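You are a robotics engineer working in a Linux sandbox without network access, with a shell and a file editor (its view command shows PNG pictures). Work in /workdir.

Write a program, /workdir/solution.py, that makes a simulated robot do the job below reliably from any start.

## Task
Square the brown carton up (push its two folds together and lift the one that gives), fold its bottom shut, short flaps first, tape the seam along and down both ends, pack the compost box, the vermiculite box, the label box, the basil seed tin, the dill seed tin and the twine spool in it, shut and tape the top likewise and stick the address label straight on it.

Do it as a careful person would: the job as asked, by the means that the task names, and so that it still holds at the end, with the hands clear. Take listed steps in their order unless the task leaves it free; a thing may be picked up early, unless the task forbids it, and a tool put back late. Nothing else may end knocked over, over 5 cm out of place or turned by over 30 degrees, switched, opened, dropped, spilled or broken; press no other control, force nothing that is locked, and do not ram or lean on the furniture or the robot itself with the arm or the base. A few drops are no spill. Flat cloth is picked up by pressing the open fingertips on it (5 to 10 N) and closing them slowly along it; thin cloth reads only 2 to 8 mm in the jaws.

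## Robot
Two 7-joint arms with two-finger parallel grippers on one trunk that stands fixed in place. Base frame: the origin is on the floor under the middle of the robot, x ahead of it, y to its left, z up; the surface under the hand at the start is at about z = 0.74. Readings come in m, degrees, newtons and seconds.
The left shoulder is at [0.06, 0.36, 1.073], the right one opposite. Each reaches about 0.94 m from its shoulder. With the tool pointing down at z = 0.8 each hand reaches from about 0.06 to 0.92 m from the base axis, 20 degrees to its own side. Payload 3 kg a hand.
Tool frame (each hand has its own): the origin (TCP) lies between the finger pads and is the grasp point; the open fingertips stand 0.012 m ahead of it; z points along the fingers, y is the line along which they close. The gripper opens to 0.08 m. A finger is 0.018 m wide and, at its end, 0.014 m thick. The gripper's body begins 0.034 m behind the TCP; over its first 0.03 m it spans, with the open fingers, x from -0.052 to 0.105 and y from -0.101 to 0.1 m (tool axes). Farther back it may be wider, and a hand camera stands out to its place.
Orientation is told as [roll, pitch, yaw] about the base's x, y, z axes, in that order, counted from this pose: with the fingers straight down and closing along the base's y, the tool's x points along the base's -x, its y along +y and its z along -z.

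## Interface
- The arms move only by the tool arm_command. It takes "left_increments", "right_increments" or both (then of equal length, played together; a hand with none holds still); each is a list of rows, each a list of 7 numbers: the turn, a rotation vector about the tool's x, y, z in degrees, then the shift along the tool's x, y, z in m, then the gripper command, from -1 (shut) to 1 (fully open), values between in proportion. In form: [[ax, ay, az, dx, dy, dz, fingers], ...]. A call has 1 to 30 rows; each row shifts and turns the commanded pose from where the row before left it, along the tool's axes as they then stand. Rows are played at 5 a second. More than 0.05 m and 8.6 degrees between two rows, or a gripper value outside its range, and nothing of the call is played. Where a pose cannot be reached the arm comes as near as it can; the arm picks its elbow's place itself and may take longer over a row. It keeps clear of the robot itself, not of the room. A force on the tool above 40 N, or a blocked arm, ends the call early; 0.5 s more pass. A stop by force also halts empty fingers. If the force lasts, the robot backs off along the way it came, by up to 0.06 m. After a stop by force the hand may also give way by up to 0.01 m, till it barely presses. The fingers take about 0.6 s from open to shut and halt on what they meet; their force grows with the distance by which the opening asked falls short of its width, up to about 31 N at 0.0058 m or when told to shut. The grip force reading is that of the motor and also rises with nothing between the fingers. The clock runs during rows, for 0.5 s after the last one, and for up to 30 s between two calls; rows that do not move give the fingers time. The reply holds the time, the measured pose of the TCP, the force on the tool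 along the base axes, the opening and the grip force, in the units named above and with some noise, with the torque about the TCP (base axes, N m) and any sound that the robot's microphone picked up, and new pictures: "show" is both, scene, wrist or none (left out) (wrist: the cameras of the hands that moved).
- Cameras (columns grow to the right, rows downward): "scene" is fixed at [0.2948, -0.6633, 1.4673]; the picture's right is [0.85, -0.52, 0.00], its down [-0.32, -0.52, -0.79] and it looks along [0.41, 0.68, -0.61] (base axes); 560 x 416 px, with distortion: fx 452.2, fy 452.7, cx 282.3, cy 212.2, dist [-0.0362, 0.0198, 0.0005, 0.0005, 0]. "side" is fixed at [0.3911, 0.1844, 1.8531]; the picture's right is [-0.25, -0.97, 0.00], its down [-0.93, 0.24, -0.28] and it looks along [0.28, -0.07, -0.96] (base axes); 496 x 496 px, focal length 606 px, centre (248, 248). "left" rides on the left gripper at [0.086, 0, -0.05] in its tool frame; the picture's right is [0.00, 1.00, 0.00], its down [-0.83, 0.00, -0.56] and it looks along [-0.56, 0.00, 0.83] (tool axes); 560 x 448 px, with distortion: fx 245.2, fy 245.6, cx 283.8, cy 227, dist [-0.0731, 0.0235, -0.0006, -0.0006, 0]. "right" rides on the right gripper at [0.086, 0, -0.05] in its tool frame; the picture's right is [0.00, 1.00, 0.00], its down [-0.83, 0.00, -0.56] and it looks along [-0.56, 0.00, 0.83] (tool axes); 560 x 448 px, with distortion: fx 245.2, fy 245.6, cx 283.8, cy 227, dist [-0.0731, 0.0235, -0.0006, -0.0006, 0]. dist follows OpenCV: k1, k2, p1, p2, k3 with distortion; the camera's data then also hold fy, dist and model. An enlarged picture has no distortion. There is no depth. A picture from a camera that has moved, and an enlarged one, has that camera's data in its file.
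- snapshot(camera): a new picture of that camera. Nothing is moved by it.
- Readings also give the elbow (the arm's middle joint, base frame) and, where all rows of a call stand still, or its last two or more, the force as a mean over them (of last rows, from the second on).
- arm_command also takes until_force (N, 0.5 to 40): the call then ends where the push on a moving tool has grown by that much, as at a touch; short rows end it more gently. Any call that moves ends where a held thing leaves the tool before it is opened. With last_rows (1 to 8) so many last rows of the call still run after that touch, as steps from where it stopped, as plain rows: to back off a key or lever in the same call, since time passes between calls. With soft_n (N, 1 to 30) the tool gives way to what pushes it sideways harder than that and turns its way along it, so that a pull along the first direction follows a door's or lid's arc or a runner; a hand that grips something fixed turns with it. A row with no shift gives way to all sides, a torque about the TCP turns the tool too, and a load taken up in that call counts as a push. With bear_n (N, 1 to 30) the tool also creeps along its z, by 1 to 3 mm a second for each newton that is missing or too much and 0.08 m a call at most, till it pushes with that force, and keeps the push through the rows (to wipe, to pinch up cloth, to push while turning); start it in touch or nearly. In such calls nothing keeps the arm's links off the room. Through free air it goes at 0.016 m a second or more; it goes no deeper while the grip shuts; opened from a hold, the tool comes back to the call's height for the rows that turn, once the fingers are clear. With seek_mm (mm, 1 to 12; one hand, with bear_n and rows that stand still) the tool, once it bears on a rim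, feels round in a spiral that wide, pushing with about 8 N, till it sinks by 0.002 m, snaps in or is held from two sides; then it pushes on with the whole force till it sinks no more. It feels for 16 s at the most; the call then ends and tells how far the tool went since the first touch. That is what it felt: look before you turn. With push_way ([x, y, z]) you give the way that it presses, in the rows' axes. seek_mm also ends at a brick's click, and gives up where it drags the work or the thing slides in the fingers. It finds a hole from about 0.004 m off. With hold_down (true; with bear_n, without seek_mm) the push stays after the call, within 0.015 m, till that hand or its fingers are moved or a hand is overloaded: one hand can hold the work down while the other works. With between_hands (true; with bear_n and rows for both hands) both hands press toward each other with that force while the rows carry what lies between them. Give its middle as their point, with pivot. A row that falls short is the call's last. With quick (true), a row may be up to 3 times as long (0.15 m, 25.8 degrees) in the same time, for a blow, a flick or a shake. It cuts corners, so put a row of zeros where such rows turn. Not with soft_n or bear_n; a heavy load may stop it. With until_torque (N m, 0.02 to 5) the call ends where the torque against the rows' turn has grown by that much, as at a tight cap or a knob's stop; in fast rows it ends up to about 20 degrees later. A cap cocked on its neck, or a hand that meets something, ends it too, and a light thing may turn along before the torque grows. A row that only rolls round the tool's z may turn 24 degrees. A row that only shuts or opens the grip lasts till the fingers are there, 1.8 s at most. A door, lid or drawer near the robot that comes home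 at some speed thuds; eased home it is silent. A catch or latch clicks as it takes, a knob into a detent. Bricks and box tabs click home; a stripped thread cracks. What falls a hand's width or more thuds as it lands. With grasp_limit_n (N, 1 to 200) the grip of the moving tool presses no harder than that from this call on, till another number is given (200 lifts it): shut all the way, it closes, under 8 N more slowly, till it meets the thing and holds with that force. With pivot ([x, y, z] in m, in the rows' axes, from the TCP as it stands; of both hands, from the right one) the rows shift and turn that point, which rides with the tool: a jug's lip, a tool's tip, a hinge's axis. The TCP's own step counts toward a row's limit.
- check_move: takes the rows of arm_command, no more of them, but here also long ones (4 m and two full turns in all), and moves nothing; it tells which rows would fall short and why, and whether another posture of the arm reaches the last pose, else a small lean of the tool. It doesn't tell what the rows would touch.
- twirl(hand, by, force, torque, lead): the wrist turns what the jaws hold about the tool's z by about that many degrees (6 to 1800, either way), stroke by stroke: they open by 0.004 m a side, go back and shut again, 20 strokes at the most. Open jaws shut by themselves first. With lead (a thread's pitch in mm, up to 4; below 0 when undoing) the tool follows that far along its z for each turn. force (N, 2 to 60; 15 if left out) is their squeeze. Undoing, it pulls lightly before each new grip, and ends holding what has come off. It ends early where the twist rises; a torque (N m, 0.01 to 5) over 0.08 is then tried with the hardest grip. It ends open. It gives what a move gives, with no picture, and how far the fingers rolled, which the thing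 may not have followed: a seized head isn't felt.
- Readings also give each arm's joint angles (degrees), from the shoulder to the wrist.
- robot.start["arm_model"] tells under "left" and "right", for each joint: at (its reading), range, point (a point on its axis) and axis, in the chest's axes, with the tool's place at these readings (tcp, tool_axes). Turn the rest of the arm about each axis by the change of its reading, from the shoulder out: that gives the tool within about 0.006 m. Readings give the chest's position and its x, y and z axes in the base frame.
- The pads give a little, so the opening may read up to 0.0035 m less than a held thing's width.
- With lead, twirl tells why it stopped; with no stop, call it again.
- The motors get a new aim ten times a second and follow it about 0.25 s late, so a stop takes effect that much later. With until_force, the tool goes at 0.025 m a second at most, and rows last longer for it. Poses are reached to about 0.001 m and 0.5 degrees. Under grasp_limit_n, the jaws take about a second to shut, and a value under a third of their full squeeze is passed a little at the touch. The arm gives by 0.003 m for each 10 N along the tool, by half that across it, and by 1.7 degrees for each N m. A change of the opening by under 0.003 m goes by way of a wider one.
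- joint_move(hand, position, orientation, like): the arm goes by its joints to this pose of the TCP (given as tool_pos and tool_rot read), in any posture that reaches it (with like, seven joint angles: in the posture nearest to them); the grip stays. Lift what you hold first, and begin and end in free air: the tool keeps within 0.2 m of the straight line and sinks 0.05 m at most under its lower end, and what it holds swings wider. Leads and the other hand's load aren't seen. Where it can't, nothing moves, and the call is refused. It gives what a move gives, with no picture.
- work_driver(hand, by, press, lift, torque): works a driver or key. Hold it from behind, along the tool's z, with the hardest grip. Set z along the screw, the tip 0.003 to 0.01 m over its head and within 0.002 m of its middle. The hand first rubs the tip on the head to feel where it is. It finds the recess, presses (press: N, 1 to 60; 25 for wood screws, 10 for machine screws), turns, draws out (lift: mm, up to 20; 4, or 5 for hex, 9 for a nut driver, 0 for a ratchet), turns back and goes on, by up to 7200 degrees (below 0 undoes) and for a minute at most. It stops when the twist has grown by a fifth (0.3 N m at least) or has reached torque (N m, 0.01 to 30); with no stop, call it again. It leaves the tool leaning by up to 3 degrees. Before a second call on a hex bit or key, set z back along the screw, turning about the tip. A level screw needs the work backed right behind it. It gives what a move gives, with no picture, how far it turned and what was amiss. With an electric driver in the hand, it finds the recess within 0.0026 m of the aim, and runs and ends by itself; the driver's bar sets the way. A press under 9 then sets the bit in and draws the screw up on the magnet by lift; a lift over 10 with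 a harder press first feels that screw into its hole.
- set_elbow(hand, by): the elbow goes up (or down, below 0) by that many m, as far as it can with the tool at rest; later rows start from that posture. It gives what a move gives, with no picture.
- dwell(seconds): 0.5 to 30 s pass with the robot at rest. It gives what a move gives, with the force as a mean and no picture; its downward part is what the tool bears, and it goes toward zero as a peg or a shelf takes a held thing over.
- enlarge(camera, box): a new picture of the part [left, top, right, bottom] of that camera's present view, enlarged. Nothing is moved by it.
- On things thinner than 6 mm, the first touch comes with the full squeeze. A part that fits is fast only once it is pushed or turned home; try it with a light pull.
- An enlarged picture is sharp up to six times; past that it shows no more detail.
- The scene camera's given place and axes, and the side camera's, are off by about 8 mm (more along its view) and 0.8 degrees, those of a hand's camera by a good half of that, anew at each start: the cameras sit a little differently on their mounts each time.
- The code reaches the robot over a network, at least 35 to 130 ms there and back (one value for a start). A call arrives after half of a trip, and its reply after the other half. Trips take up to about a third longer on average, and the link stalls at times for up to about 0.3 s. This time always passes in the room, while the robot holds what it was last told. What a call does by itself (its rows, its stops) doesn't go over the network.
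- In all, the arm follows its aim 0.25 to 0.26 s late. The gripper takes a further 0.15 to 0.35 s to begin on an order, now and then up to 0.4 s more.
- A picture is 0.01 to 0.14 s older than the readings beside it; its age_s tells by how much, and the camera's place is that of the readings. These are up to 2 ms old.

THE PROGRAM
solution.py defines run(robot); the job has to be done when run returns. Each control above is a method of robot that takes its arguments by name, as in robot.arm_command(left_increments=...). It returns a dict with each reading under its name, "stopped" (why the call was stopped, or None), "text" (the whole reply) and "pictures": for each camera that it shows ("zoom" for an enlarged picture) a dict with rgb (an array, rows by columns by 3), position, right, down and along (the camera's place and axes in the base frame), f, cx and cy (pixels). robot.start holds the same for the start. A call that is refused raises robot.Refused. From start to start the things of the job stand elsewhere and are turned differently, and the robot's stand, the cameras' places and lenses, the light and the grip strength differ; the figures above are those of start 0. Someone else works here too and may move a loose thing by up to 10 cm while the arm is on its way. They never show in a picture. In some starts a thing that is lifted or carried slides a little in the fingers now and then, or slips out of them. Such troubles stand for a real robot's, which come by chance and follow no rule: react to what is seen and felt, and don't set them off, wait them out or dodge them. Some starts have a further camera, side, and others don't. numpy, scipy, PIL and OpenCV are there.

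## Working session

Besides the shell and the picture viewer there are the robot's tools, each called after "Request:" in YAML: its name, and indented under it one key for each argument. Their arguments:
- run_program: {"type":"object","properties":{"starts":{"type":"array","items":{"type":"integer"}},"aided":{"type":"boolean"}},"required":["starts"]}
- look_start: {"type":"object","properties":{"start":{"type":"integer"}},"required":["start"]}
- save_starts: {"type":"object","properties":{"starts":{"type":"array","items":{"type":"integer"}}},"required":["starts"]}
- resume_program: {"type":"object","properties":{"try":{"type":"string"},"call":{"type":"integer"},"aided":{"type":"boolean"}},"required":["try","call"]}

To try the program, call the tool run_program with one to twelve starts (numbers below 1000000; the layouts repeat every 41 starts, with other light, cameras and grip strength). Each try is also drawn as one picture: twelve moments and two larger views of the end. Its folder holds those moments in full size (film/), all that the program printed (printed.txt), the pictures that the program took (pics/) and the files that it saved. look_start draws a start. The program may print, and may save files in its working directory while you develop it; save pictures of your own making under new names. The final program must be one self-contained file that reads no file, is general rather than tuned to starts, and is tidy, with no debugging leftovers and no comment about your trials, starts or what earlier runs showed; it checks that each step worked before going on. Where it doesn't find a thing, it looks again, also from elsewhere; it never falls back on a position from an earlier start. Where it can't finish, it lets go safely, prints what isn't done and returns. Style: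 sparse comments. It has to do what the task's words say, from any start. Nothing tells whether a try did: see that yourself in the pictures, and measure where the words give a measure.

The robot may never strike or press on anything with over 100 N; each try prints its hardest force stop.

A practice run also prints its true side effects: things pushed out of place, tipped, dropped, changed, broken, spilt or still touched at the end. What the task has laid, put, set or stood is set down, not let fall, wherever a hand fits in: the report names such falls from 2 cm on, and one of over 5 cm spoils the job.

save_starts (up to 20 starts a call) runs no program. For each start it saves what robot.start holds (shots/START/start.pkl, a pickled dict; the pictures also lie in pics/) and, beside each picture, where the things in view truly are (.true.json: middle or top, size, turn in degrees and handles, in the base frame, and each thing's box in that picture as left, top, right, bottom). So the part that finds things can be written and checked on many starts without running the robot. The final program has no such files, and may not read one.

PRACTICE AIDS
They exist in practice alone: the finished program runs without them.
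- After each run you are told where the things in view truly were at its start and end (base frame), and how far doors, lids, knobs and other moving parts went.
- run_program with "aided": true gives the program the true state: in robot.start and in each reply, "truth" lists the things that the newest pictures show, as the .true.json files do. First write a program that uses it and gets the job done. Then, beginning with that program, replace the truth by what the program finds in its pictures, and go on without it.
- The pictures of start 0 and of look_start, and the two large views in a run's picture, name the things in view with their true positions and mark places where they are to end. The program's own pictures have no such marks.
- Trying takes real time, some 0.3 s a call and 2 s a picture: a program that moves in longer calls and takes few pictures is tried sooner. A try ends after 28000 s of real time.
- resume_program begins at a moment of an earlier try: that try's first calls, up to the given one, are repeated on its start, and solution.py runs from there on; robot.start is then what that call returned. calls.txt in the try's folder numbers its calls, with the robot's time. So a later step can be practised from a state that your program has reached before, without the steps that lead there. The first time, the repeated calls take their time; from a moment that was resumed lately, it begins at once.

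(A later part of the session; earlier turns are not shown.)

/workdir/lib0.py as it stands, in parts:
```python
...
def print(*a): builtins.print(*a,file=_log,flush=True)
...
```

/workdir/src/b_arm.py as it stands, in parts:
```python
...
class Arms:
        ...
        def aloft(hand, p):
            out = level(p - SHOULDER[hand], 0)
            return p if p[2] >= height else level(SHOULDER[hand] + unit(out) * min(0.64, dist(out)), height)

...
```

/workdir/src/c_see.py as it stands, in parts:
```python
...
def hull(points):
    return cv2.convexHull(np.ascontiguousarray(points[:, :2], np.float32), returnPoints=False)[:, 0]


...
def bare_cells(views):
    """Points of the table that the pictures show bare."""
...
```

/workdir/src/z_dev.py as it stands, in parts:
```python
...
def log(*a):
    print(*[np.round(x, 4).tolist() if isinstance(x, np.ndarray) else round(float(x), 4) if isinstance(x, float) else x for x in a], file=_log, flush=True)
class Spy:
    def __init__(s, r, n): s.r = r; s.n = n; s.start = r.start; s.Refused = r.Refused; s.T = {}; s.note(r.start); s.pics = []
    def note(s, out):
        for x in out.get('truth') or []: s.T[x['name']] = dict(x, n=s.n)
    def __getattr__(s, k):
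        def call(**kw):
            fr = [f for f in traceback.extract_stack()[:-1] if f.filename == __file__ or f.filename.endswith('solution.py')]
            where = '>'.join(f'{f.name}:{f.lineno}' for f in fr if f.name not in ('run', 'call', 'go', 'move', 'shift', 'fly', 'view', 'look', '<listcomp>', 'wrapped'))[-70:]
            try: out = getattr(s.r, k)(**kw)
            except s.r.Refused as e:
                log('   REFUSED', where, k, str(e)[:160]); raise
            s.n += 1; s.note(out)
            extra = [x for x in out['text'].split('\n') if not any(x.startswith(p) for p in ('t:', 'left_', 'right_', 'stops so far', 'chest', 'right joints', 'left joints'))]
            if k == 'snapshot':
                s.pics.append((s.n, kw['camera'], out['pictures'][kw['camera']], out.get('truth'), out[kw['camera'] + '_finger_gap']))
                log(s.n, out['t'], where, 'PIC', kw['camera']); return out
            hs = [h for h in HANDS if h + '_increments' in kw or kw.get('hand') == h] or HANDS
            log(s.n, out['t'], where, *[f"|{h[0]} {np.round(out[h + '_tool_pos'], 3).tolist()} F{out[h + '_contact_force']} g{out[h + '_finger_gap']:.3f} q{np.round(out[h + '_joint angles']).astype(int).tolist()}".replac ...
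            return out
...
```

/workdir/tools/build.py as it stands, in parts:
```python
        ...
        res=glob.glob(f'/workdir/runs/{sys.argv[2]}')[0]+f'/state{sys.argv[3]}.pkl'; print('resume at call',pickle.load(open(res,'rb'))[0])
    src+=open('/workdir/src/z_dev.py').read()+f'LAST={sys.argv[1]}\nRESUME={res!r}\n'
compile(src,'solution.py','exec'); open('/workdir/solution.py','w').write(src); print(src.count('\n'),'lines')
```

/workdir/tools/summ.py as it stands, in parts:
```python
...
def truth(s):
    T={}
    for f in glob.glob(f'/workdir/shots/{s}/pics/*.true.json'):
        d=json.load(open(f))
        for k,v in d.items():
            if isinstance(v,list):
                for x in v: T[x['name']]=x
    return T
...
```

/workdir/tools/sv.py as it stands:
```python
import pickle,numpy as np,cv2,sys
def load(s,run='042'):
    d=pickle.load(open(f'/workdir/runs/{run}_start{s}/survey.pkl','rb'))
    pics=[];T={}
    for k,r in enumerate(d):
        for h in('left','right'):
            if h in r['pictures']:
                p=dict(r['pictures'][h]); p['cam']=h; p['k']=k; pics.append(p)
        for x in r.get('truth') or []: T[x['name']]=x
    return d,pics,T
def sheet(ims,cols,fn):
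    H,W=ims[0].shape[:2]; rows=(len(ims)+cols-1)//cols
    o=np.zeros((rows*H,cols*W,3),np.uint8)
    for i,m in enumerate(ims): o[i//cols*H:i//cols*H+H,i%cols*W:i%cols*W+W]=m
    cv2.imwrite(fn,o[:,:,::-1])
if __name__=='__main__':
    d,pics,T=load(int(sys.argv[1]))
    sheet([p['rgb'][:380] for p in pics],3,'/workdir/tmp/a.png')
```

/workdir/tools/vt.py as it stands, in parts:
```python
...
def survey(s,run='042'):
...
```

Request:
run_program:
  starts: [0,2,3,5]
  aided: true

```text
start 0: the program crashed; ended at 1 s after 2 calls; force stops 0; side effects: none; picture: runs/043_start0/film.png
truly, at the start (base frame, m): brown carton middle [0.634, 0.004, 0.742], turned -86.0 degrees; compost box middle [0.635, 0.193, 0.76], turned 109.0 degrees; brown carton inside top [0.589, 0.001, 0.818], turned -86.0 degrees; vermiculite box middle [0.852, 0.389, 0.758], turned -154.0 degrees; label box middle [0.634, 0.453, 0.75], turned -50.0 degrees; basil seed tin middle [0.6, 0.285, 0.752], turned -125.0 degrees; dill seed tin middle [0.766, 0.424, 0.752], turned 13.0 degrees; twine spool middle [0.725, 0.318, 0.76], turned -132.0 degrees; address label middle [0.89, -0.315, 0.815], turned -108.0 degrees; brown carton back wall middle [0.644, -0.146, 0.751], turned to 178.0 degrees (shut 90.0, open 0.0); brown carton back bottom flap middle [0.555, -0.151, 0.751], turned to 0.0 degrees (shut 90.0, open 0.0); brown carton right wall middle [0.646, -0.176, 0.744], turned to 2.0 degrees (shut 90.0, open 0.0); brown carton right bottom flap middle [0.561, -0.181, 0.744], turned to -0.0 degrees (shut 90.0, open 0.0); brown carton back top flap middle [0.732, -0.14, 0.751], turned to 0.0 degrees (shut 90.0, open 0.0); brown carton right top flap middle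 [0.73, -0.17, 0.744], turned to -0.0 degrees (shut 90.0, open 0.0); brown carton front bottom flap middle [0.545, -0.002, 0.742], turned to 0.0 degrees (shut 90.0, open 0.0)
truly, at the end (base frame, m): brown carton middle [0.634, 0.004, 0.742], turned -86.0 degrees; compost box middle [0.635, 0.193, 0.76], turned 109.0 degrees; brown carton inside top [0.589, 0.001, 0.818], turned -86.0 degrees; vermiculite box middle [0.852, 0.389, 0.758], turned -154.0 degrees; label box middle [0.634, 0.453, 0.75], turned -50.0 degrees; basil seed tin middle [0.6, 0.285, 0.752], turned -125.0 degrees; dill seed tin middle [0.766, 0.424, 0.752], turned 13.0 degrees; twine spool middle [0.725, 0.318, 0.76], turned -132.0 degrees; address label middle [0.89, -0.315, 0.815], turned -108.0 degrees; brown carton back wall middle [0.644, -0.146, 0.751], turned to 178.0 degrees (shut 90.0, open 0.0); brown carton back bottom flap middle [0.555, -0.151, 0.751], turned to 0.0 degrees (shut 90.0, open 0.0); brown carton right wall middle [0.646, -0.176, 0.744], turned to 2.0 degrees (shut 90.0, open 0.0); brown carton right bottom flap middle [0.561, -0.181, 0.744], turned to -0.0 degrees (shut 90.0, open 0.0); brown carton back top flap middle [0.732, -0.14, 0.751], turned to 0.0 degrees (shut 90.0, open 0.0); brown carton right top flap middle [0.73, -0.17, 0.744], turned to -0.0 degrees (shut 90.0, open 0.0); brown carton front bottom flap middle [0.545, -0.002, 0.742], turned to 0.0 degrees (shut 90.0, open 0.0)
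truly, parts that move: brown carton back wall turns from 90 (shut) to 0 (open) degrees: 178 at the start, 178 to 178 on the way, 178 at the end; brown carton back bottom flap turns from 90 (shut) to 0 (open) degrees: 0 at the start, 0 to 0 on the way, 0 at the end; brown carton right wall turns from 90 (shut) to 0 (open) degrees: 2 at the start, 2 to 2 on the way, 2 at the end; brown carton right bottom flap turns from 90 (shut) to 0 (open) degrees: -0 at the start, -0 to -0 on the way, -0 at the end; brown carton back top flap turns from 90 (shut) to 0 (open) degrees: 0 at the start, 0 to 0 on the way, 0 at the end; brown carton right top flap turns from 90 (shut) to 0 (open) degrees: -0 at the start, -0 to -0 on the way, -0 at the end; brown carton front bottom flap turns from 90 (shut) to 0 (open) degrees: 0 at the start, 0 to 0 on the way, 0 at the end
FAILED find the things TypeError("can't multiply sequence by non-int of type 'numpy.bool'")
Traceback (most recent call last):
  File "solution.py", line 1562, in run
    job.attempt(step) if hasattr(job, 'attempt') else step()
                                                      ~~~~^^
  File "solution.py", line 977, in survey
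    views += self.scan(poses)
             ~~~~~~~~~^^^^^^^
  File "solution.py", line 964, in scan
    views += self.look({h: looking(vec(*eye) * (1, m, 1), vec(target[0], m * target[1], TABLE),
             ~~~~~~~~~^^^^^^^^^^^^^^^^^^^^^^^^^^^^^^^^^^^^^^^^^^^^^^^^^^^^^^^^^^^^^^^^^^^^^^^^^
  File "solution.py", line 945, in look
    self.arms.travel(goals, self.height(), hold=1)
    ~~~~~~~~~~~~~~~~^^^^^^^^^^^^^^^^^^^^^^^^^^^^^^
  File "solution.py", line 332, in travel
    ways[h] += [(aloft(h, goal[0]), *goal[1:])] + [goal] * (goal[0][2] < height)
                                                  ~~~~~~~^~~~~~~~~~~~~~~~~~~~~~~
TypeError: can't multiply sequence by non-int of type 'numpy.bool'

During handling of the above exception, another exception occurred:

Traceback (most recent call last):
  File "solution.py", line 1569, in run
    for h in HANDS: SPY.snapshot(camera=h)
                    ~~~~~~~~~~~~^^^^^^^^^^
  File "solution.py", line 1517, in call
    s.pics.append((s.n, kw['camera'], out['pictures'][kw['camera']], out.get('truth'), out[kw['camera'] + '_finger_gap']))
                                                                                       ~~~^^^^^^^^^^^^^^^^^^^^^^^^^^^^^^
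KeyError: 'left_finger_gap'

start 2: the program crashed; ended at 1 s after 2 calls; force stops 0; side effects: none; picture: runs/043_start2/film.png
truly, at the start (base frame, m): compost box middle [0.655, 0.235, 0.76], turned 57.0 degrees; brown carton inside top [0.494, 0.093, 0.818], turned 166.0 degrees; vermiculite box middle [0.541, 0.36, 0.758], turned 131.0 degrees; label box middle [0.881, 0.339, 0.75], turned -25.0 degrees; basil seed tin middle [0.734, 0.428, 0.752], turned 38.0 degrees; dill seed tin middle [0.559, 0.236, 0.752], turned 54.0 degrees; twine spool middle [0.753, 0.067, 0.76], turned -113.0 degrees; address label middle [0.776, -0.302, 0.815], turned -78.0 degrees; brown carton left top flap middle [0.493, -0.04, 0.748], turned to 0.0 degrees (shut 90.0, open 0.0); brown carton front top flap middle [0.462, -0.036, 0.742], turned to 0.0 degrees (shut 90.0, open 0.0); brown carton back bottom flap middle [0.36, 0.172, 0.751], turned to 0.0 degrees (shut 90.0, open 0.0); brown carton left wall middle [0.513, 0.043, 0.748], turned to 2.0 degrees (shut 90.0, open 0.0); brown carton back top flap middle [0.317, 0.0, 0.751], turned to 0.0 degrees (shut 90.0, open 0.0); brown carton front bottom flap middle [0.505, 0.136, 0.742], turned to 0.0 degrees (shut 90.0, open 0.0); brown carton left bottom flap middle [0.533, 0.125, 0.748], turned to 0.0 degrees (shut 90.0, open 0.0); brown carton back wall middle [0.338, 0.086, 0.751], turned to 178.0 degrees (shut 90.0, open 0.0)
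truly, at the end (base frame, m): compost box middle [0.655, 0.235, 0.76], turned 57.0 degrees; brown carton inside top [0.494, 0.093, 0.818], turned 166.0 degrees; vermiculite box middle [0.541, 0.36, 0.758], turned 131.0 degrees; label box middle [0.881, 0.339, 0.75], turned -25.0 degrees; basil seed tin middle [0.734, 0.428, 0.752], turned 38.0 degrees; dill seed tin middle [0.559, 0.236, 0.752], turned 54.0 degrees; twine spool middle [0.753, 0.067, 0.76], turned -113.0 degrees; address label middle [0.776, -0.302, 0.815], turned -78.0 degrees; brown carton left top flap middle [0.493, -0.04, 0.748], turned to 0.0 degrees (shut 90.0, open 0.0); brown carton front top flap middle [0.462, -0.036, 0.742], turned to 0.0 degrees (shut 90.0, open 0.0); brown carton left wall middle [0.513, 0.043, 0.748], turned to 2.0 degrees (shut 90.0, open 0.0); brown carton back top flap middle [0.317, 0.0, 0.751], turned to 0.0 degrees (shut 90.0, open 0.0); brown carton back bottom flap middle [0.36, 0.172, 0.751], turned to 0.0 degrees (shut 90.0, open 0.0); brown carton left bottom flap middle [0.533, 0.125, 0.748], turned to 0.0 degrees (shut 90.0, open 0.0); brown carton back wall middle [0.338, 0.086, 0.751], turned to 178.0 degrees (shut 90.0, open 0.0); brown carton front bottom flap middle [0.505, 0.136, 0.742], turned to 0.0 degrees (shut 90.0, open 0.0)
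truly, parts that move: brown carton left top flap turns from 90 (shut) to 0 (open) degrees: 0 at the start, 0 to 0 on the way, 0 at the end; brown carton front top flap turns from 90 (shut) to 0 (open) degrees: 0 at the start, 0 to 0 on the way, 0 at the end; brown carton back bottom flap turns from 90 (shut) to 0 (open) degrees: 0 at the start, 0 to 0 on the way, 0 at the end; brown carton left wall turns from 90 (shut) to 0 (open) degrees: 2 at the start, 2 to 2 on the way, 2 at the end; brown carton back top flap turns from 90 (shut) to 0 (open) degrees: 0 at the start, 0 to 0 on the way, 0 at the end; brown carton front bottom flap turns from 90 (shut) to 0 (open) degrees: 0 at the start, 0 to 0 on the way, 0 at the end; brown carton left bottom flap turns from 90 (shut) to 0 (open) degrees: 0 at the start, 0 to 0 on the way, 0 at the end; brown carton back wall turns from 90 (shut) to 0 (open) degrees: 178 at the start, 178 to 178 on the way, 178 at the end
FAILED find the things TypeError("can't multiply sequence by non-int of type 'numpy.bool'")
Traceback (most recent call last):
  File "solution.py", line 1562, in run
    job.attempt(step) if hasattr(job, 'attempt') else step()
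                                                      ~~~~^^
  File "solution.py", line 977, in survey
    views += self.scan(poses)
             ~~~~~~~~~^^^^^^^
  File "solution.py", line 964, in scan
    views += self.look({h: looking(vec(*eye) * (1, m, 1), vec(target[0], m * target[1], TABLE),
             ~~~~~~~~~^^^^^^^^^^^^^^^^^^^^^^^^^^^^^^^^^^^^^^^^^^^^^^^^^^^^^^^^^^^^^^^^^^^^^^^^^
  File "solution.py", line 945, in look
    self.arms.travel(goals, self.height(), hold=1)
    ~~~~~~~~~~~~~~~~^^^^^^^^^^^^^^^^^^^^^^^^^^^^^^
  File "solution.py", line 332, in travel
    ways[h] += [(aloft(h, goal[0]), *goal[1:])] + [goal] * (goal[0][2] < height)
                                                  ~~~~~~~^~~~~~~~~~~~~~~~~~~~~~~
TypeError: can't multiply sequence by non-int of type 'numpy.bool'

During handling of the above exception, another exception occurred:

Traceback (most recent call last):
  File "solution.py", line 1569, in run
    for h in HANDS: SPY.snapshot(camera=h)
                    ~~~~~~~~~~~~^^^^^^^^^^
  File "solution.py", line 1517, in call
    s.pics.append((s.n, kw['camera'], out['pictures'][kw['camera']], out.get('truth'), out[kw['camera'] + '_finger_gap']))
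                                                                                       ~~~^^^^^^^^^^^^^^^^^^^^^^^^^^^^^^
KeyError: 'left_finger_gap'

start 3: the program crashed; ended at 1 s after 2 calls; force stops 0; side effects: none; picture: runs/043_start3/film.png
truly, at the start (base frame, m): brown carton middle [0.597, 0.087, 0.742], turned -117.0 degrees; compost box middle [0.556, 0.454, 0.76], turned -177.0 degrees; brown carton inside top [0.557, 0.108, 0.818], turned -117.0 degrees; vermiculite box middle [0.491, 0.277, 0.758], turned 48.0 degrees; label box middle [0.726, 0.344, 0.75], turned 41.0 degrees; basil seed tin middle [0.768, 0.444, 0.752], turned -125.0 degrees; dill seed tin middle [0.61, 0.327, 0.752], turned -6.0 degrees; twine spool middle [0.669, 0.453, 0.76], turned -47.0 degrees; address label middle [0.858, -0.255, 0.815], turned -79.0 degrees; brown carton back wall middle [0.528, -0.046, 0.751], turned to 178.0 degrees (shut 90.0, open 0.0); brown carton back bottom flap middle [0.449, -0.005, 0.751], turned to 0.0 degrees (shut 90.0, open 0.0); brown carton back top flap middle [0.607, -0.087, 0.751], turned to 0.0 degrees (shut 90.0, open 0.0); brown carton front bottom flap middle [0.518, 0.128, 0.742], turned to 0.0 degrees (shut 90.0, open 0.0); brown carton left wall middle [0.611, 0.114, 0.748], turned to 2.0 degrees (shut 90.0, open 0.0); brown carton left bottom flap middle [0.535, 0.153, 0.748], turned to 0.0 degrees (shut 90.0, open 0.0); brown carton front top flap middle [0.676, 0.046, 0.742], turned to 0.0 degrees (shut 90.0, open 0.0)
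truly, at the end (base frame, m): brown carton middle [0.597, 0.087, 0.742], turned -117.0 degrees; compost box middle [0.556, 0.454, 0.76], turned -177.0 degrees; brown carton inside top [0.557, 0.108, 0.818], turned -117.0 degrees; vermiculite box middle [0.491, 0.277, 0.758], turned 48.0 degrees; label box middle [0.726, 0.344, 0.75], turned 41.0 degrees; basil seed tin middle [0.768, 0.444, 0.752], turned -125.0 degrees; dill seed tin middle [0.61, 0.327, 0.752], turned -6.0 degrees; twine spool middle [0.669, 0.453, 0.76], turned -47.0 degrees; address label middle [0.858, -0.255, 0.815], turned -79.0 degrees; brown carton back wall middle [0.528, -0.046, 0.751], turned to 178.0 degrees (shut 90.0, open 0.0); brown carton back bottom flap middle [0.449, -0.005, 0.751], turned to 0.0 degrees (shut 90.0, open 0.0); brown carton back top flap middle [0.607, -0.087, 0.751], turned to 0.0 degrees (shut 90.0, open 0.0); brown carton front bottom flap middle [0.518, 0.128, 0.742], turned to 0.0 degrees (shut 90.0, open 0.0); brown carton left wall middle [0.611, 0.114, 0.748], turned to 2.0 degrees (shut 90.0, open 0.0); brown carton left bottom flap middle [0.535, 0.153, 0.748], turned to 0.0 degrees (shut 90.0, open 0.0); brown carton front top flap middle [0.676, 0.046, 0.742], turned to 0.0 degrees (shut 90.0, open 0.0)
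truly, parts that move: brown carton back wall turns from 90 (shut) to 0 (open) degrees: 178 at the start, 178 to 178 on the way, 178 at the end; brown carton back bottom flap turns from 90 (shut) to 0 (open) degrees: 0 at the start, 0 to 0 on the way, 0 at the end; brown carton back top flap turns from 90 (shut) to 0 (open) degrees: 0 at the start, 0 to 0 on the way, 0 at the end; brown carton front bottom flap turns from 90 (shut) to 0 (open) degrees: 0 at the start, 0 to 0 on the way, 0 at the end; brown carton left wall turns from 90 (shut) to 0 (open) degrees: 2 at the start, 2 to 2 on the way, 2 at the end; brown carton left bottom flap turns from 90 (shut) to 0 (open) degrees: 0 at the start, 0 to 0 on the way, 0 at the end; brown carton front top flap turns from 90 (shut) to 0 (open) degrees: 0 at the start, 0 to 0 on the way, 0 at the end
FAILED find the things TypeError("can't multiply sequence by non-int of type 'numpy.bool'")
Traceback (most recent call last):
  File "solution.py", line 1562, in run
    job.attempt(step) if hasattr(job, 'attempt') else step()
                                                      ~~~~^^
  File "solution.py", line 977, in survey
    views += self.scan(poses)
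             ~~~~~~~~~^^^^^^^
  File "solution.py", line 964, in scan
    views += self.look({h: looking(vec(*eye) * (1, m, 1), vec(target[0], m * target[1], TABLE),
             ~~~~~~~~~^^^^^^^^^^^^^^^^^^^^^^^^^^^^^^^^^^^^^^^^^^^^^^^^^^^^^^^^^^^^^^^^^^^^^^^^^
  File "solution.py", line 945, in look
    self.arms.travel(goals, self.height(), hold=1)
    ~~~~~~~~~~~~~~~~^^^^^^^^^^^^^^^^^^^^^^^^^^^^^^
  File "solution.py", line 332, in travel
    ways[h] += [(aloft(h, goal[0]), *goal[1:])] + [goal] * (goal[0][2] < height)
                                                  ~~~~~~~^~~~~~~~~~~~~~~~~~~~~~~
TypeError: can't multiply sequence by non-int of type 'numpy.bool'

During handling of the above exception, another exception occurred:

Traceback (most recent call last):
  File "solution.py", line 1569, in run
    for h in HANDS: SPY.snapshot(camera=h)
                    ~~~~~~~~~~~~^^^^^^^^^^
  File "solution.py", line 1517, in call
    s.pics.append((s.n, kw['camera'], out['pictures'][kw['camera']], out.get('truth'), out[kw['camera'] + '_finger_gap']))
                                                                                       ~~~^^^^^^^^^^^^^^^^^^^^^^^^^^^^^^
KeyError: 'left_finger_gap'

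start 5: the program crashed; ended at 1 s after 2 calls; force stops 0; side effects: none; picture: runs/043_start5/film.png
truly, at the start (base frame, m): brown carton middle [0.615, 0.093, 0.742], turned -123.0 degrees; compost box middle [0.553, 0.302, 0.76], turned 68.0 degrees; brown carton inside top [0.577, 0.117, 0.819], turned -123.0 degrees; vermiculite box middle [0.759, 0.279, 0.758], turned -174.0 degrees; label box middle [0.805, 0.406, 0.75], turned 3.0 degrees; basil seed tin middle [0.689, 0.479, 0.752], turned 44.0 degrees; dill seed tin middle [0.552, 0.437, 0.752], turned -117.0 degrees; twine spool middle [0.784, 0.521, 0.76], turned -145.0 degrees; address label middle [0.846, -0.278, 0.815], turned -107.0 degrees; brown carton back top flap middle [0.607, -0.082, 0.751], turned to 0.1 degrees (shut 90.0, open 0.0); brown carton back wall middle [0.533, -0.033, 0.751], turned to 178.0 degrees (shut 90.0, open 0.0); brown carton right wall middle [0.517, -0.058, 0.744], turned to 2.0 degrees (shut 90.0, open 0.0); brown carton front top flap middle [0.689, 0.044, 0.742], turned to 0.0 degrees (shut 90.0, open 0.0); brown carton left top flap middle [0.703, 0.071, 0.749], turned to 0.0 degrees (shut 90.0, open 0.0); brown carton left wall middle [0.631, 0.118, 0.749], turned to 2.0 degrees (shut 90.0, open 0.0); brown carton back bottom flap middle [0.459, 0.016, 0.751], turned to 0.0 degrees (shut 90.0, open 0.0)
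truly, at the end (base frame, m): brown carton middle [0.615, 0.093, 0.742], turned -123.0 degrees; compost box middle [0.553, 0.302, 0.76], turned 68.0 degrees; brown carton inside top [0.577, 0.117, 0.819], turned -123.0 degrees; vermiculite box middle [0.759, 0.279, 0.758], turned -174.0 degrees; label box middle [0.805, 0.406, 0.75], turned 3.0 degrees; basil seed tin middle [0.689, 0.479, 0.752], turned 44.0 degrees; dill seed tin middle [0.552, 0.437, 0.752], turned -117.0 degrees; twine spool middle [0.784, 0.521, 0.76], turned -145.0 degrees; address label middle [0.846, -0.278, 0.815], turned -107.0 degrees; brown carton back top flap middle [0.607, -0.082, 0.751], turned to 0.1 degrees (shut 90.0, open 0.0); brown carton back wall middle [0.533, -0.033, 0.751], turned to 178.0 degrees (shut 90.0, open 0.0); brown carton right wall middle [0.517, -0.058, 0.744], turned to 2.0 degrees (shut 90.0, open 0.0); brown carton front top flap middle [0.689, 0.044, 0.742], turned to 0.0 degrees (shut 90.0, open 0.0); brown carton left top flap middle [0.703, 0.071, 0.749], turned to 0.0 degrees (shut 90.0, open 0.0); brown carton left wall middle [0.631, 0.118, 0.749], turned to 2.0 degrees (shut 90.0, open 0.0); brown carton back bottom flap middle [0.459, 0.016, 0.751], turned to 0.0 degrees (shut 90.0, open 0.0)
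truly, parts that move: brown carton back top flap turns from 90 (shut) to 0 (open) degrees: 0.1 at the start, 0.1 to 0.1 on the way, 0.1 at the end; brown carton back wall turns from 90 (shut) to 0 (open) degrees: 178 at the start, 178 to 178 on the way, 178 at the end; brown carton right wall turns from 90 (shut) to 0 (open) degrees: 2 at the start, 2 to 2 on the way, 2 at the end; brown carton front top flap turns from 90 (shut) to 0 (open) degrees: 0 at the start, 0 to 0 on the way, 0 at the end; brown carton left top flap turns from 90 (shut) to 0 (open) degrees: 0 at the start, 0 to 0 on the way, 0 at the end; brown carton left wall turns from 90 (shut) to 0 (open) degrees: 2 at the start, 2 to 2 on the way, 2 at the end; brown carton back bottom flap turns from 90 (shut) to 0 (open) degrees: 0 at the start, 0 to 0 on the way, 0 at the end
FAILED find the things TypeError("can't multiply sequence by non-int of type 'numpy.bool'")
Traceback (most recent call last):
  File "solution.py", line 1562, in run
    job.attempt(step) if hasattr(job, 'attempt') else step()
                                                      ~~~~^^
  File "solution.py", line 977, in survey
    views += self.scan(poses)
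             ~~~~~~~~~^^^^^^^
  File "solution.py", line 964, in scan
    views += self.look({h: looking(vec(*eye) * (1, m, 1), vec(target[0], m * target[1], TABLE),
             ~~~~~~~~~^^^^^^^^^^^^^^^^^^^^^^^^^^^^^^^^^^^^^^^^^^^^^^^^^^^^^^^^^^^^^^^^^^^^^^^^^
  File "solution.py", line 945, in look
    self.arms.travel(goals, self.height(), hold=1)
    ~~~~~~~~~~~~~~~~^^^^^^^^^^^^^^^^^^^^^^^^^^^^^^
  File "solution.py", line 332, in travel
    ways[h] += [(aloft(h, goal[0]), *goal[1:])] + [goal] * (goal[0][2] < height)
                                                  ~~~~~~~^~~~~~~~~~~~~~~~~~~~~~~
TypeError: can't multiply sequence by non-int of type 'numpy.bool'

During handling of the above exception, another exception occurred:

Traceback (most recent call last):
  File "solution.py", line 1569, in run
    for h in HANDS: SPY.snapshot(camera=h)
                    ~~~~~~~~~~~~^^^^^^^^^^
  File "solution.py", line 1517, in call
    s.pics.append((s.n, kw['camera'], out['pictures'][kw['camera']], out.get('truth'), out[kw['camera'] + '_finger_gap']))
                                                                                       ~~~^^^^^^^^^^^^^^^^^^^^^^^^^^^^^^
KeyError: 'left_finger_gap'
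```

```bash
cd /workdir; cat tools/summ.py; sed -n 1,60p tools/kin.py; python3 - <<'E'
import sys; sys.path.insert(0,'tools')
from summ import truth
T=truth(3); print(list(T)); 
for k in T:
    if 'table' in k or 'leaf' in k or 'feeder' in k or 'label' in k: print(k,T[k])
E
```

```text
import json,pickle,glob,os,numpy as np
def truth(s):
    T={}
    for f in glob.glob(f'/workdir/shots/{s}/pics/*.true.json'):
        d=json.load(open(f))
        for k,v in d.items():
            if isinstance(v,list):
                for x in v: T[x['name']]=x
    return T
if __name__=='__main__':
  names=set()
  for s in range(41):
    if not os.path.exists(f'shots/{s}'): continue
    T=truth(s); names|=set(T)
    st=pickle.load(open(f'shots/{s}/start.pkl','rb'))
    def g(n):
        x=T.get(n)
        if not x: return '-'
        c=x.get('centre',x.get('top'))
        return f"({c[0]:.2f},{c[1]:.2f},{c[2]:.3f}|{x.get('yaw',0):.0f})"
    print(s,'S' if 'side' in st['pictures'] else ' ','C',g('brown carton'),'bw',g('brown carton back wall'),'lab',g('address label'),'comp',g('compost box'),'lf',g('leaflet'),'gun',g('tape gun'), len(T))
  print(names)
import pickle,sys,numpy as np
sys.path.insert(0,'/workdir')
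from lib0 import *
from builtins import print
M=pickle.load(open('/workdir/shots/0/start.pkl','rb'))['arm_model']
CH=V(0,0,1.073)
def rod(a,t):
    K=np.array([[0,-a[2],a[1]],[a[2],0,-a[0]],[-a[1],a[0],0]]); return np.eye(3)+np.sin(t)*K+(1-np.cos(t))*K@K
def fk(h,q):
    m=M[h]; R=np.eye(3); t=CH.copy(); P=[];A=[]
    for i in range(7):
        a=unit(m['axis'][i]); p=np.array(m['point'][i])
        P.append(R@p+t); A.append(R@a)
        Q=rod(a,np.radians(q[i]-m['at'][i])); t=t+R@(p-Q@p); R=R@Q
    return R@np.array(m['tcp'])+t, R@np.array(m['tool_axes']).T, np.array(P),np.array(A)
def ik(h,p,R,q0,it=60,null=0.05):
    q=np.array(q0,float); lo,hi=np.array(M[h]['range']).T; mid=(lo+hi)/2; half=(hi-lo)/2
    for k in range(it):
        pp,RR,P,A=fk(h,q)
        e=np.r_[p-pp,0.3*Rot.from_matrix(R@RR.T).as_rotvec()]
        J=np.vstack([np.cross(A,pp-P).T,0.3*A.T])
        Ji=J.T@np.linalg.inv(J@J.T+1e-5*np.eye(6))
        x=(q-mid)/half
        g=-x**5*6-0.2*x*V(0,0,1,0,0.3,0,0)
        dq=Ji@e+(np.eye(7)-Ji@J)@g*null*(k<it-8)
        dq*=min(1,0.2/max(1e-9,abs(dq).max()))
        q=np.clip(q+np.degrees(dq),lo,hi)
    pp,RR,P,A=fk(h,q)
    return q,np.linalg.norm(p-pp)+0.3*np.linalg.norm(Rot.from_matrix(R@RR.T).as_rotvec())
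def margin(h,q):
    lo,hi=np.array(M[h]['range']).T; return np.minimum(q-lo,hi-q).min()
def follow(h,poses,q0=None,n=6):
    q=np.array(M[h]['at'] if q0 is None else q0); p,R,_,_=fk(h,q); out=[]
    for pp,RR in poses:
        rv=Rot.from_matrix(RR@R.T).as_rotvec()
        for s in np.linspace(0,1,n+1)[1:]:
            q,e=ik(h,p+(pp-p)*s,Rot.from_rotvec(rv*s).as_matrix()@R,q,it=14 if s<1 else 40)
        p,R=pp,RR; out.append((q.copy(),e))
    return out
['brown carton', 'compost box', 'brown carton inside', 'vermiculite box', 'label box', 'basil seed tin', 'dill seed tin', 'twine spool', 'address label', 'brown carton back wall', 'brown carton back bottom flap', 'brown carton back top flap', 'brown carton front bottom flap', 'brown carton left wall', 'brown carton left bottom flap', 'brown carton front top flap']
label box {'name': 'label box', 'centre': [0.726, 0.344, 0.75], 'size': [0.098, 0.028, 0.02], 'yaw': 41.0, 'tilt': 0, 'foot_top_z': [0.74, 0.76], 'box': [204, 230, 250, 270]}
address label {'name': 'address label', 'centre': [0.858, -0.255, 0.815], 'size': [0.076, 0.114, 0.0], 'yaw': -79.0, 'tilt': 0, 'foot_top_z': [0.814, 0.816]}
```

```bash
cd /workdir; python3 - <<'E'
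import sys; sys.path.insert(0,'tools')
from summ import truth
for s in range(41):
    T=truth(s); print(s,[k for k in ('brown carton','red tape gun','leaflet','address label','compost box','vermiculite box','label box','basil seed tin','dill seed tin','twine spool') if k not in T], [k for k in T if 'carton' not in k and k not in ('red tape gun','leaflet','address label','compost box','vermiculite box','label box','basil seed tin','dill seed tin','twine spool')],end='; ')
E
ls shots/3/pics; cat tmp/lay.py | head -30
```

```text
0 ['red tape gun', 'leaflet'] []; 1 ['red tape gun'] ['label feeder']; 2 ['brown carton', 'red tape gun', 'leaflet'] []; 3 ['red tape gun', 'leaflet'] []; 4 ['brown carton', 'leaflet'] []; 5 ['red tape gun', 'leaflet'] []; 6 ['red tape gun', 'leaflet'] []; 7 ['red tape gun', 'leaflet'] []; 8 ['red tape gun', 'leaflet'] []; 9 ['red tape gun', 'leaflet'] []; 10 ['red tape gun', 'leaflet'] []; 11 ['leaflet'] []; 12 ['red tape gun', 'leaflet'] []; 13 ['red tape gun'] ['label feeder']; 14 ['red tape gun', 'leaflet'] []; 15 ['leaflet'] ['label feeder']; 16 ['red tape gun', 'leaflet'] []; 17 ['red tape gun', 'leaflet'] []; 18 ['brown carton', 'red tape gun', 'leaflet'] []; 19 [] []; 20 ['brown carton', 'red tape gun', 'leaflet'] []; 21 ['red tape gun'] []; 22 ['red tape gun'] []; 23 ['red tape gun', 'leaflet'] []; 24 ['red tape gun', 'leaflet'] []; 25 ['red tape gun', 'leaflet'] []; 26 ['red tape gun', 'leaflet'] []; 27 ['red tape gun', 'leaflet'] []; 28 ['red tape gun'] ['label feeder']; 29 ['brown carton', 'leaflet'] ['label feeder']; 30 ['red tape gun', 'leaflet'] []; 31 ['red tape gun'] ['label feeder']; 32 ['red tape gun', 'leaflet'] []; 33 ['red tape gun'] []; 34 ['red tape gun', 'leaflet'] []; 35 ['red tape gun', 'leaflet'] []; 36 ['red tape gun',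 'leaflet'] []; 37 ['leaflet'] []; 38 ['red tape gun', 'leaflet'] []; 39 ['red tape gun', 'leaflet'] []; 40 ['brown carton', 'leaflet'] []; 000_left.json
000_left.png
000_left.true.json
000_right.json
000_right.png
000_right.true.json
000_scene.json
000_scene.png
000_scene.true.json
000_side.json
000_side.png
000_side.true.json
import sys; sys.path.insert(0,'/workdir/tools')
from summ import truth
import numpy as np, cv2
def draw(ss,fn):
    S=600; im=np.full((int(1.4*S),int(1.1*S),3),255,np.uint8)
    px=lambda p:(int(p[0]*S),int((0.7-p[1])*S))
    for k in range(0,12):
        cv2.line(im,px((k/10,-.7)),px((k/10,.7)),(225,225,225)); cv2.putText(im,str(k/10),px((k/10,-.69)),0,.35,(0,0,0))
    for k in range(-7,8):
        cv2.line(im,px((0,k/10)),px((1.1,k/10)),(225,225,225)); cv2.putText(im,str(k/10),px((0,k/10)),0,.35,(0,0,0))
    for s in ss:
        T=truth(s)
        for n,x in T.items():
            if 'size' not in x or 'centre' not in x: continue
            c=np.array(x['centre'][:2]); a=np.radians(x['yaw']); u=np.array([np.cos(a),np.sin(a)]); v=np.array([-u[1],u[0]]); L,W=x['size'][:2]
            col=(0,140,0)
            if n=='brown carton': c=c+0.075*u; L,W=.36,.25; col=(120,200,240)
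            if 'gun' in n: col=(0,0,255)
            if 'address' in n: col=(200,0,0)
            if 'leaflet' in n: col=(130,130,130)
            cv2.polylines(im,[np.array([px(c+i*L/2*u+j*W/2*v) for i,j in((1,1),(1,-1),(-1,-1),(-1,1))])],True,col,1)
    return im
fl=(1,19,31,33)
cv2.imwrite('tmp/a.png',np.hstack([draw([s for s in range(41) if s not in fl],''),draw(fl,'')]))
```

```bash
cd /workdir
mkdir -p tmp/lays; cat > tmp/cache.py <<'E'
import sys; sys.path.insert(0,'/workdir/tools')
from vt import *
for s in range(1,13):
    M,vs,ths,T=survey(s); B=bare_cells(vs)
    pickle.dump(({t.name:t.pose for t in ths},B[hull(B),:2]),open(f'/workdir/tmp/lays/{s}.pkl','wb'))
    print(s,B[:,:2].min(0),B[:,:2].max(0),'leaf',ths[3].pose,'label',ths[2].pose,'gun',ths[1].pose)
E
python3 tmp/cache.py | grep -v marks
python3 - <<'E'
import re
s=open('/workdir/src/b_arm.py').read()
s=s.replace("ways[h] += [(aloft(h, goal[0]), *goal[1:])] + [goal] * (goal[0][2] < height)","ways[h] += [(aloft(h, goal[0]), *goal[1:]), goal] if goal[0][2] < height else [goal]")
open('/workdir/src/b_arm.py','w').write(s)
s=open('/workdir/src/z_dev.py').read()
s=s.replace("out[kw['camera'] + '_finger_gap']))","s.last[kw['camera'] + '_finger_gap']))").replace("s.note(r.start); s.pics = []","s.note(r.start); s.pics = []; s.last = r.start")
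s=s.replace("log(s.n, out['t'], where, 'PIC', kw['camera']); return out","log(s.n, where, 'PIC', kw['camera']); return out\n            s.last = out")
open('/workdir/src/z_dev.py','w').write(s)
E
```

```text
1 [ 0.23 -0.47] [1.07 0.75] leaf [ 0.39  0.08 92.26] label [  0.46   0.45 199.97] gun [  0.64   0.63 302.25]
2 [ 0.23 -0.65] [1.07 0.57] leaf [  0.93   0.01 270.43] label [ 0.78 -0.3  12.22] gun [  0.58  -0.54 107.39]
3 [ 0.18 -0.59] [1.02 0.61] leaf [  0.89   0.12 271.11] label [ 0.86 -0.25 11.54] gun [  0.58  -0.5  113.25]
4 [ 0.23 -0.65] [1.07 0.57] leaf [  0.95   0.04 269.1 ] label [  0.9   -0.3  334.76] gun [ 0.46 -0.54 84.52]
5 [ 0.24 -0.59] [1.07 0.61] leaf [  0.93   0.05 269.57] label [  0.85  -0.28 342.9 ] gun [ 0.54 -0.46 86.17]
6 [ 0.19 -0.59] [1.02 0.62] leaf [  0.88   0.05 269.85] label [  0.77  -0.25 334.96] gun [ 0.49 -0.51 87.76]
7 [ 0.18 -0.63] [1.01 0.57] leaf [  0.84   0.02 264.68] label [ 0.77 -0.36 14.84] gun [ 0.56 -0.57 95.95]
8 [ 0.18 -0.64] [1.02 0.57] leaf [  0.87  -0.02 270.81] label [  0.83  -0.33 334.67] gun [ 0.46 -0.54 97.9 ]
9 [ 0.18 -0.59] [1.02 0.62] leaf [  0.89   0.06 269.25] label [ 0.81 -0.26 27.33] gun [ 0.49 -0.44 97.18]
10 [ 0.18 -0.79] [1.02 0.42] leaf [  0.9   -0.14 271.17] label [ 0.81 -0.49 24.98] gun [ 0.6  -0.65 92.36]
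11 [ 0.18 -0.69] [1.01 0.52] leaf [  0.9   -0.04 270.  ] label [ 0.84 -0.39 14.36] gun [ 0.61 -0.58 87.59]
12 [ 0.28 -0.74] [1.12 0.46] leaf [  0.99  -0.09 274.41] label [ 0.91 -0.45 28.72] gun [ 0.62 -0.66 96.16]
```

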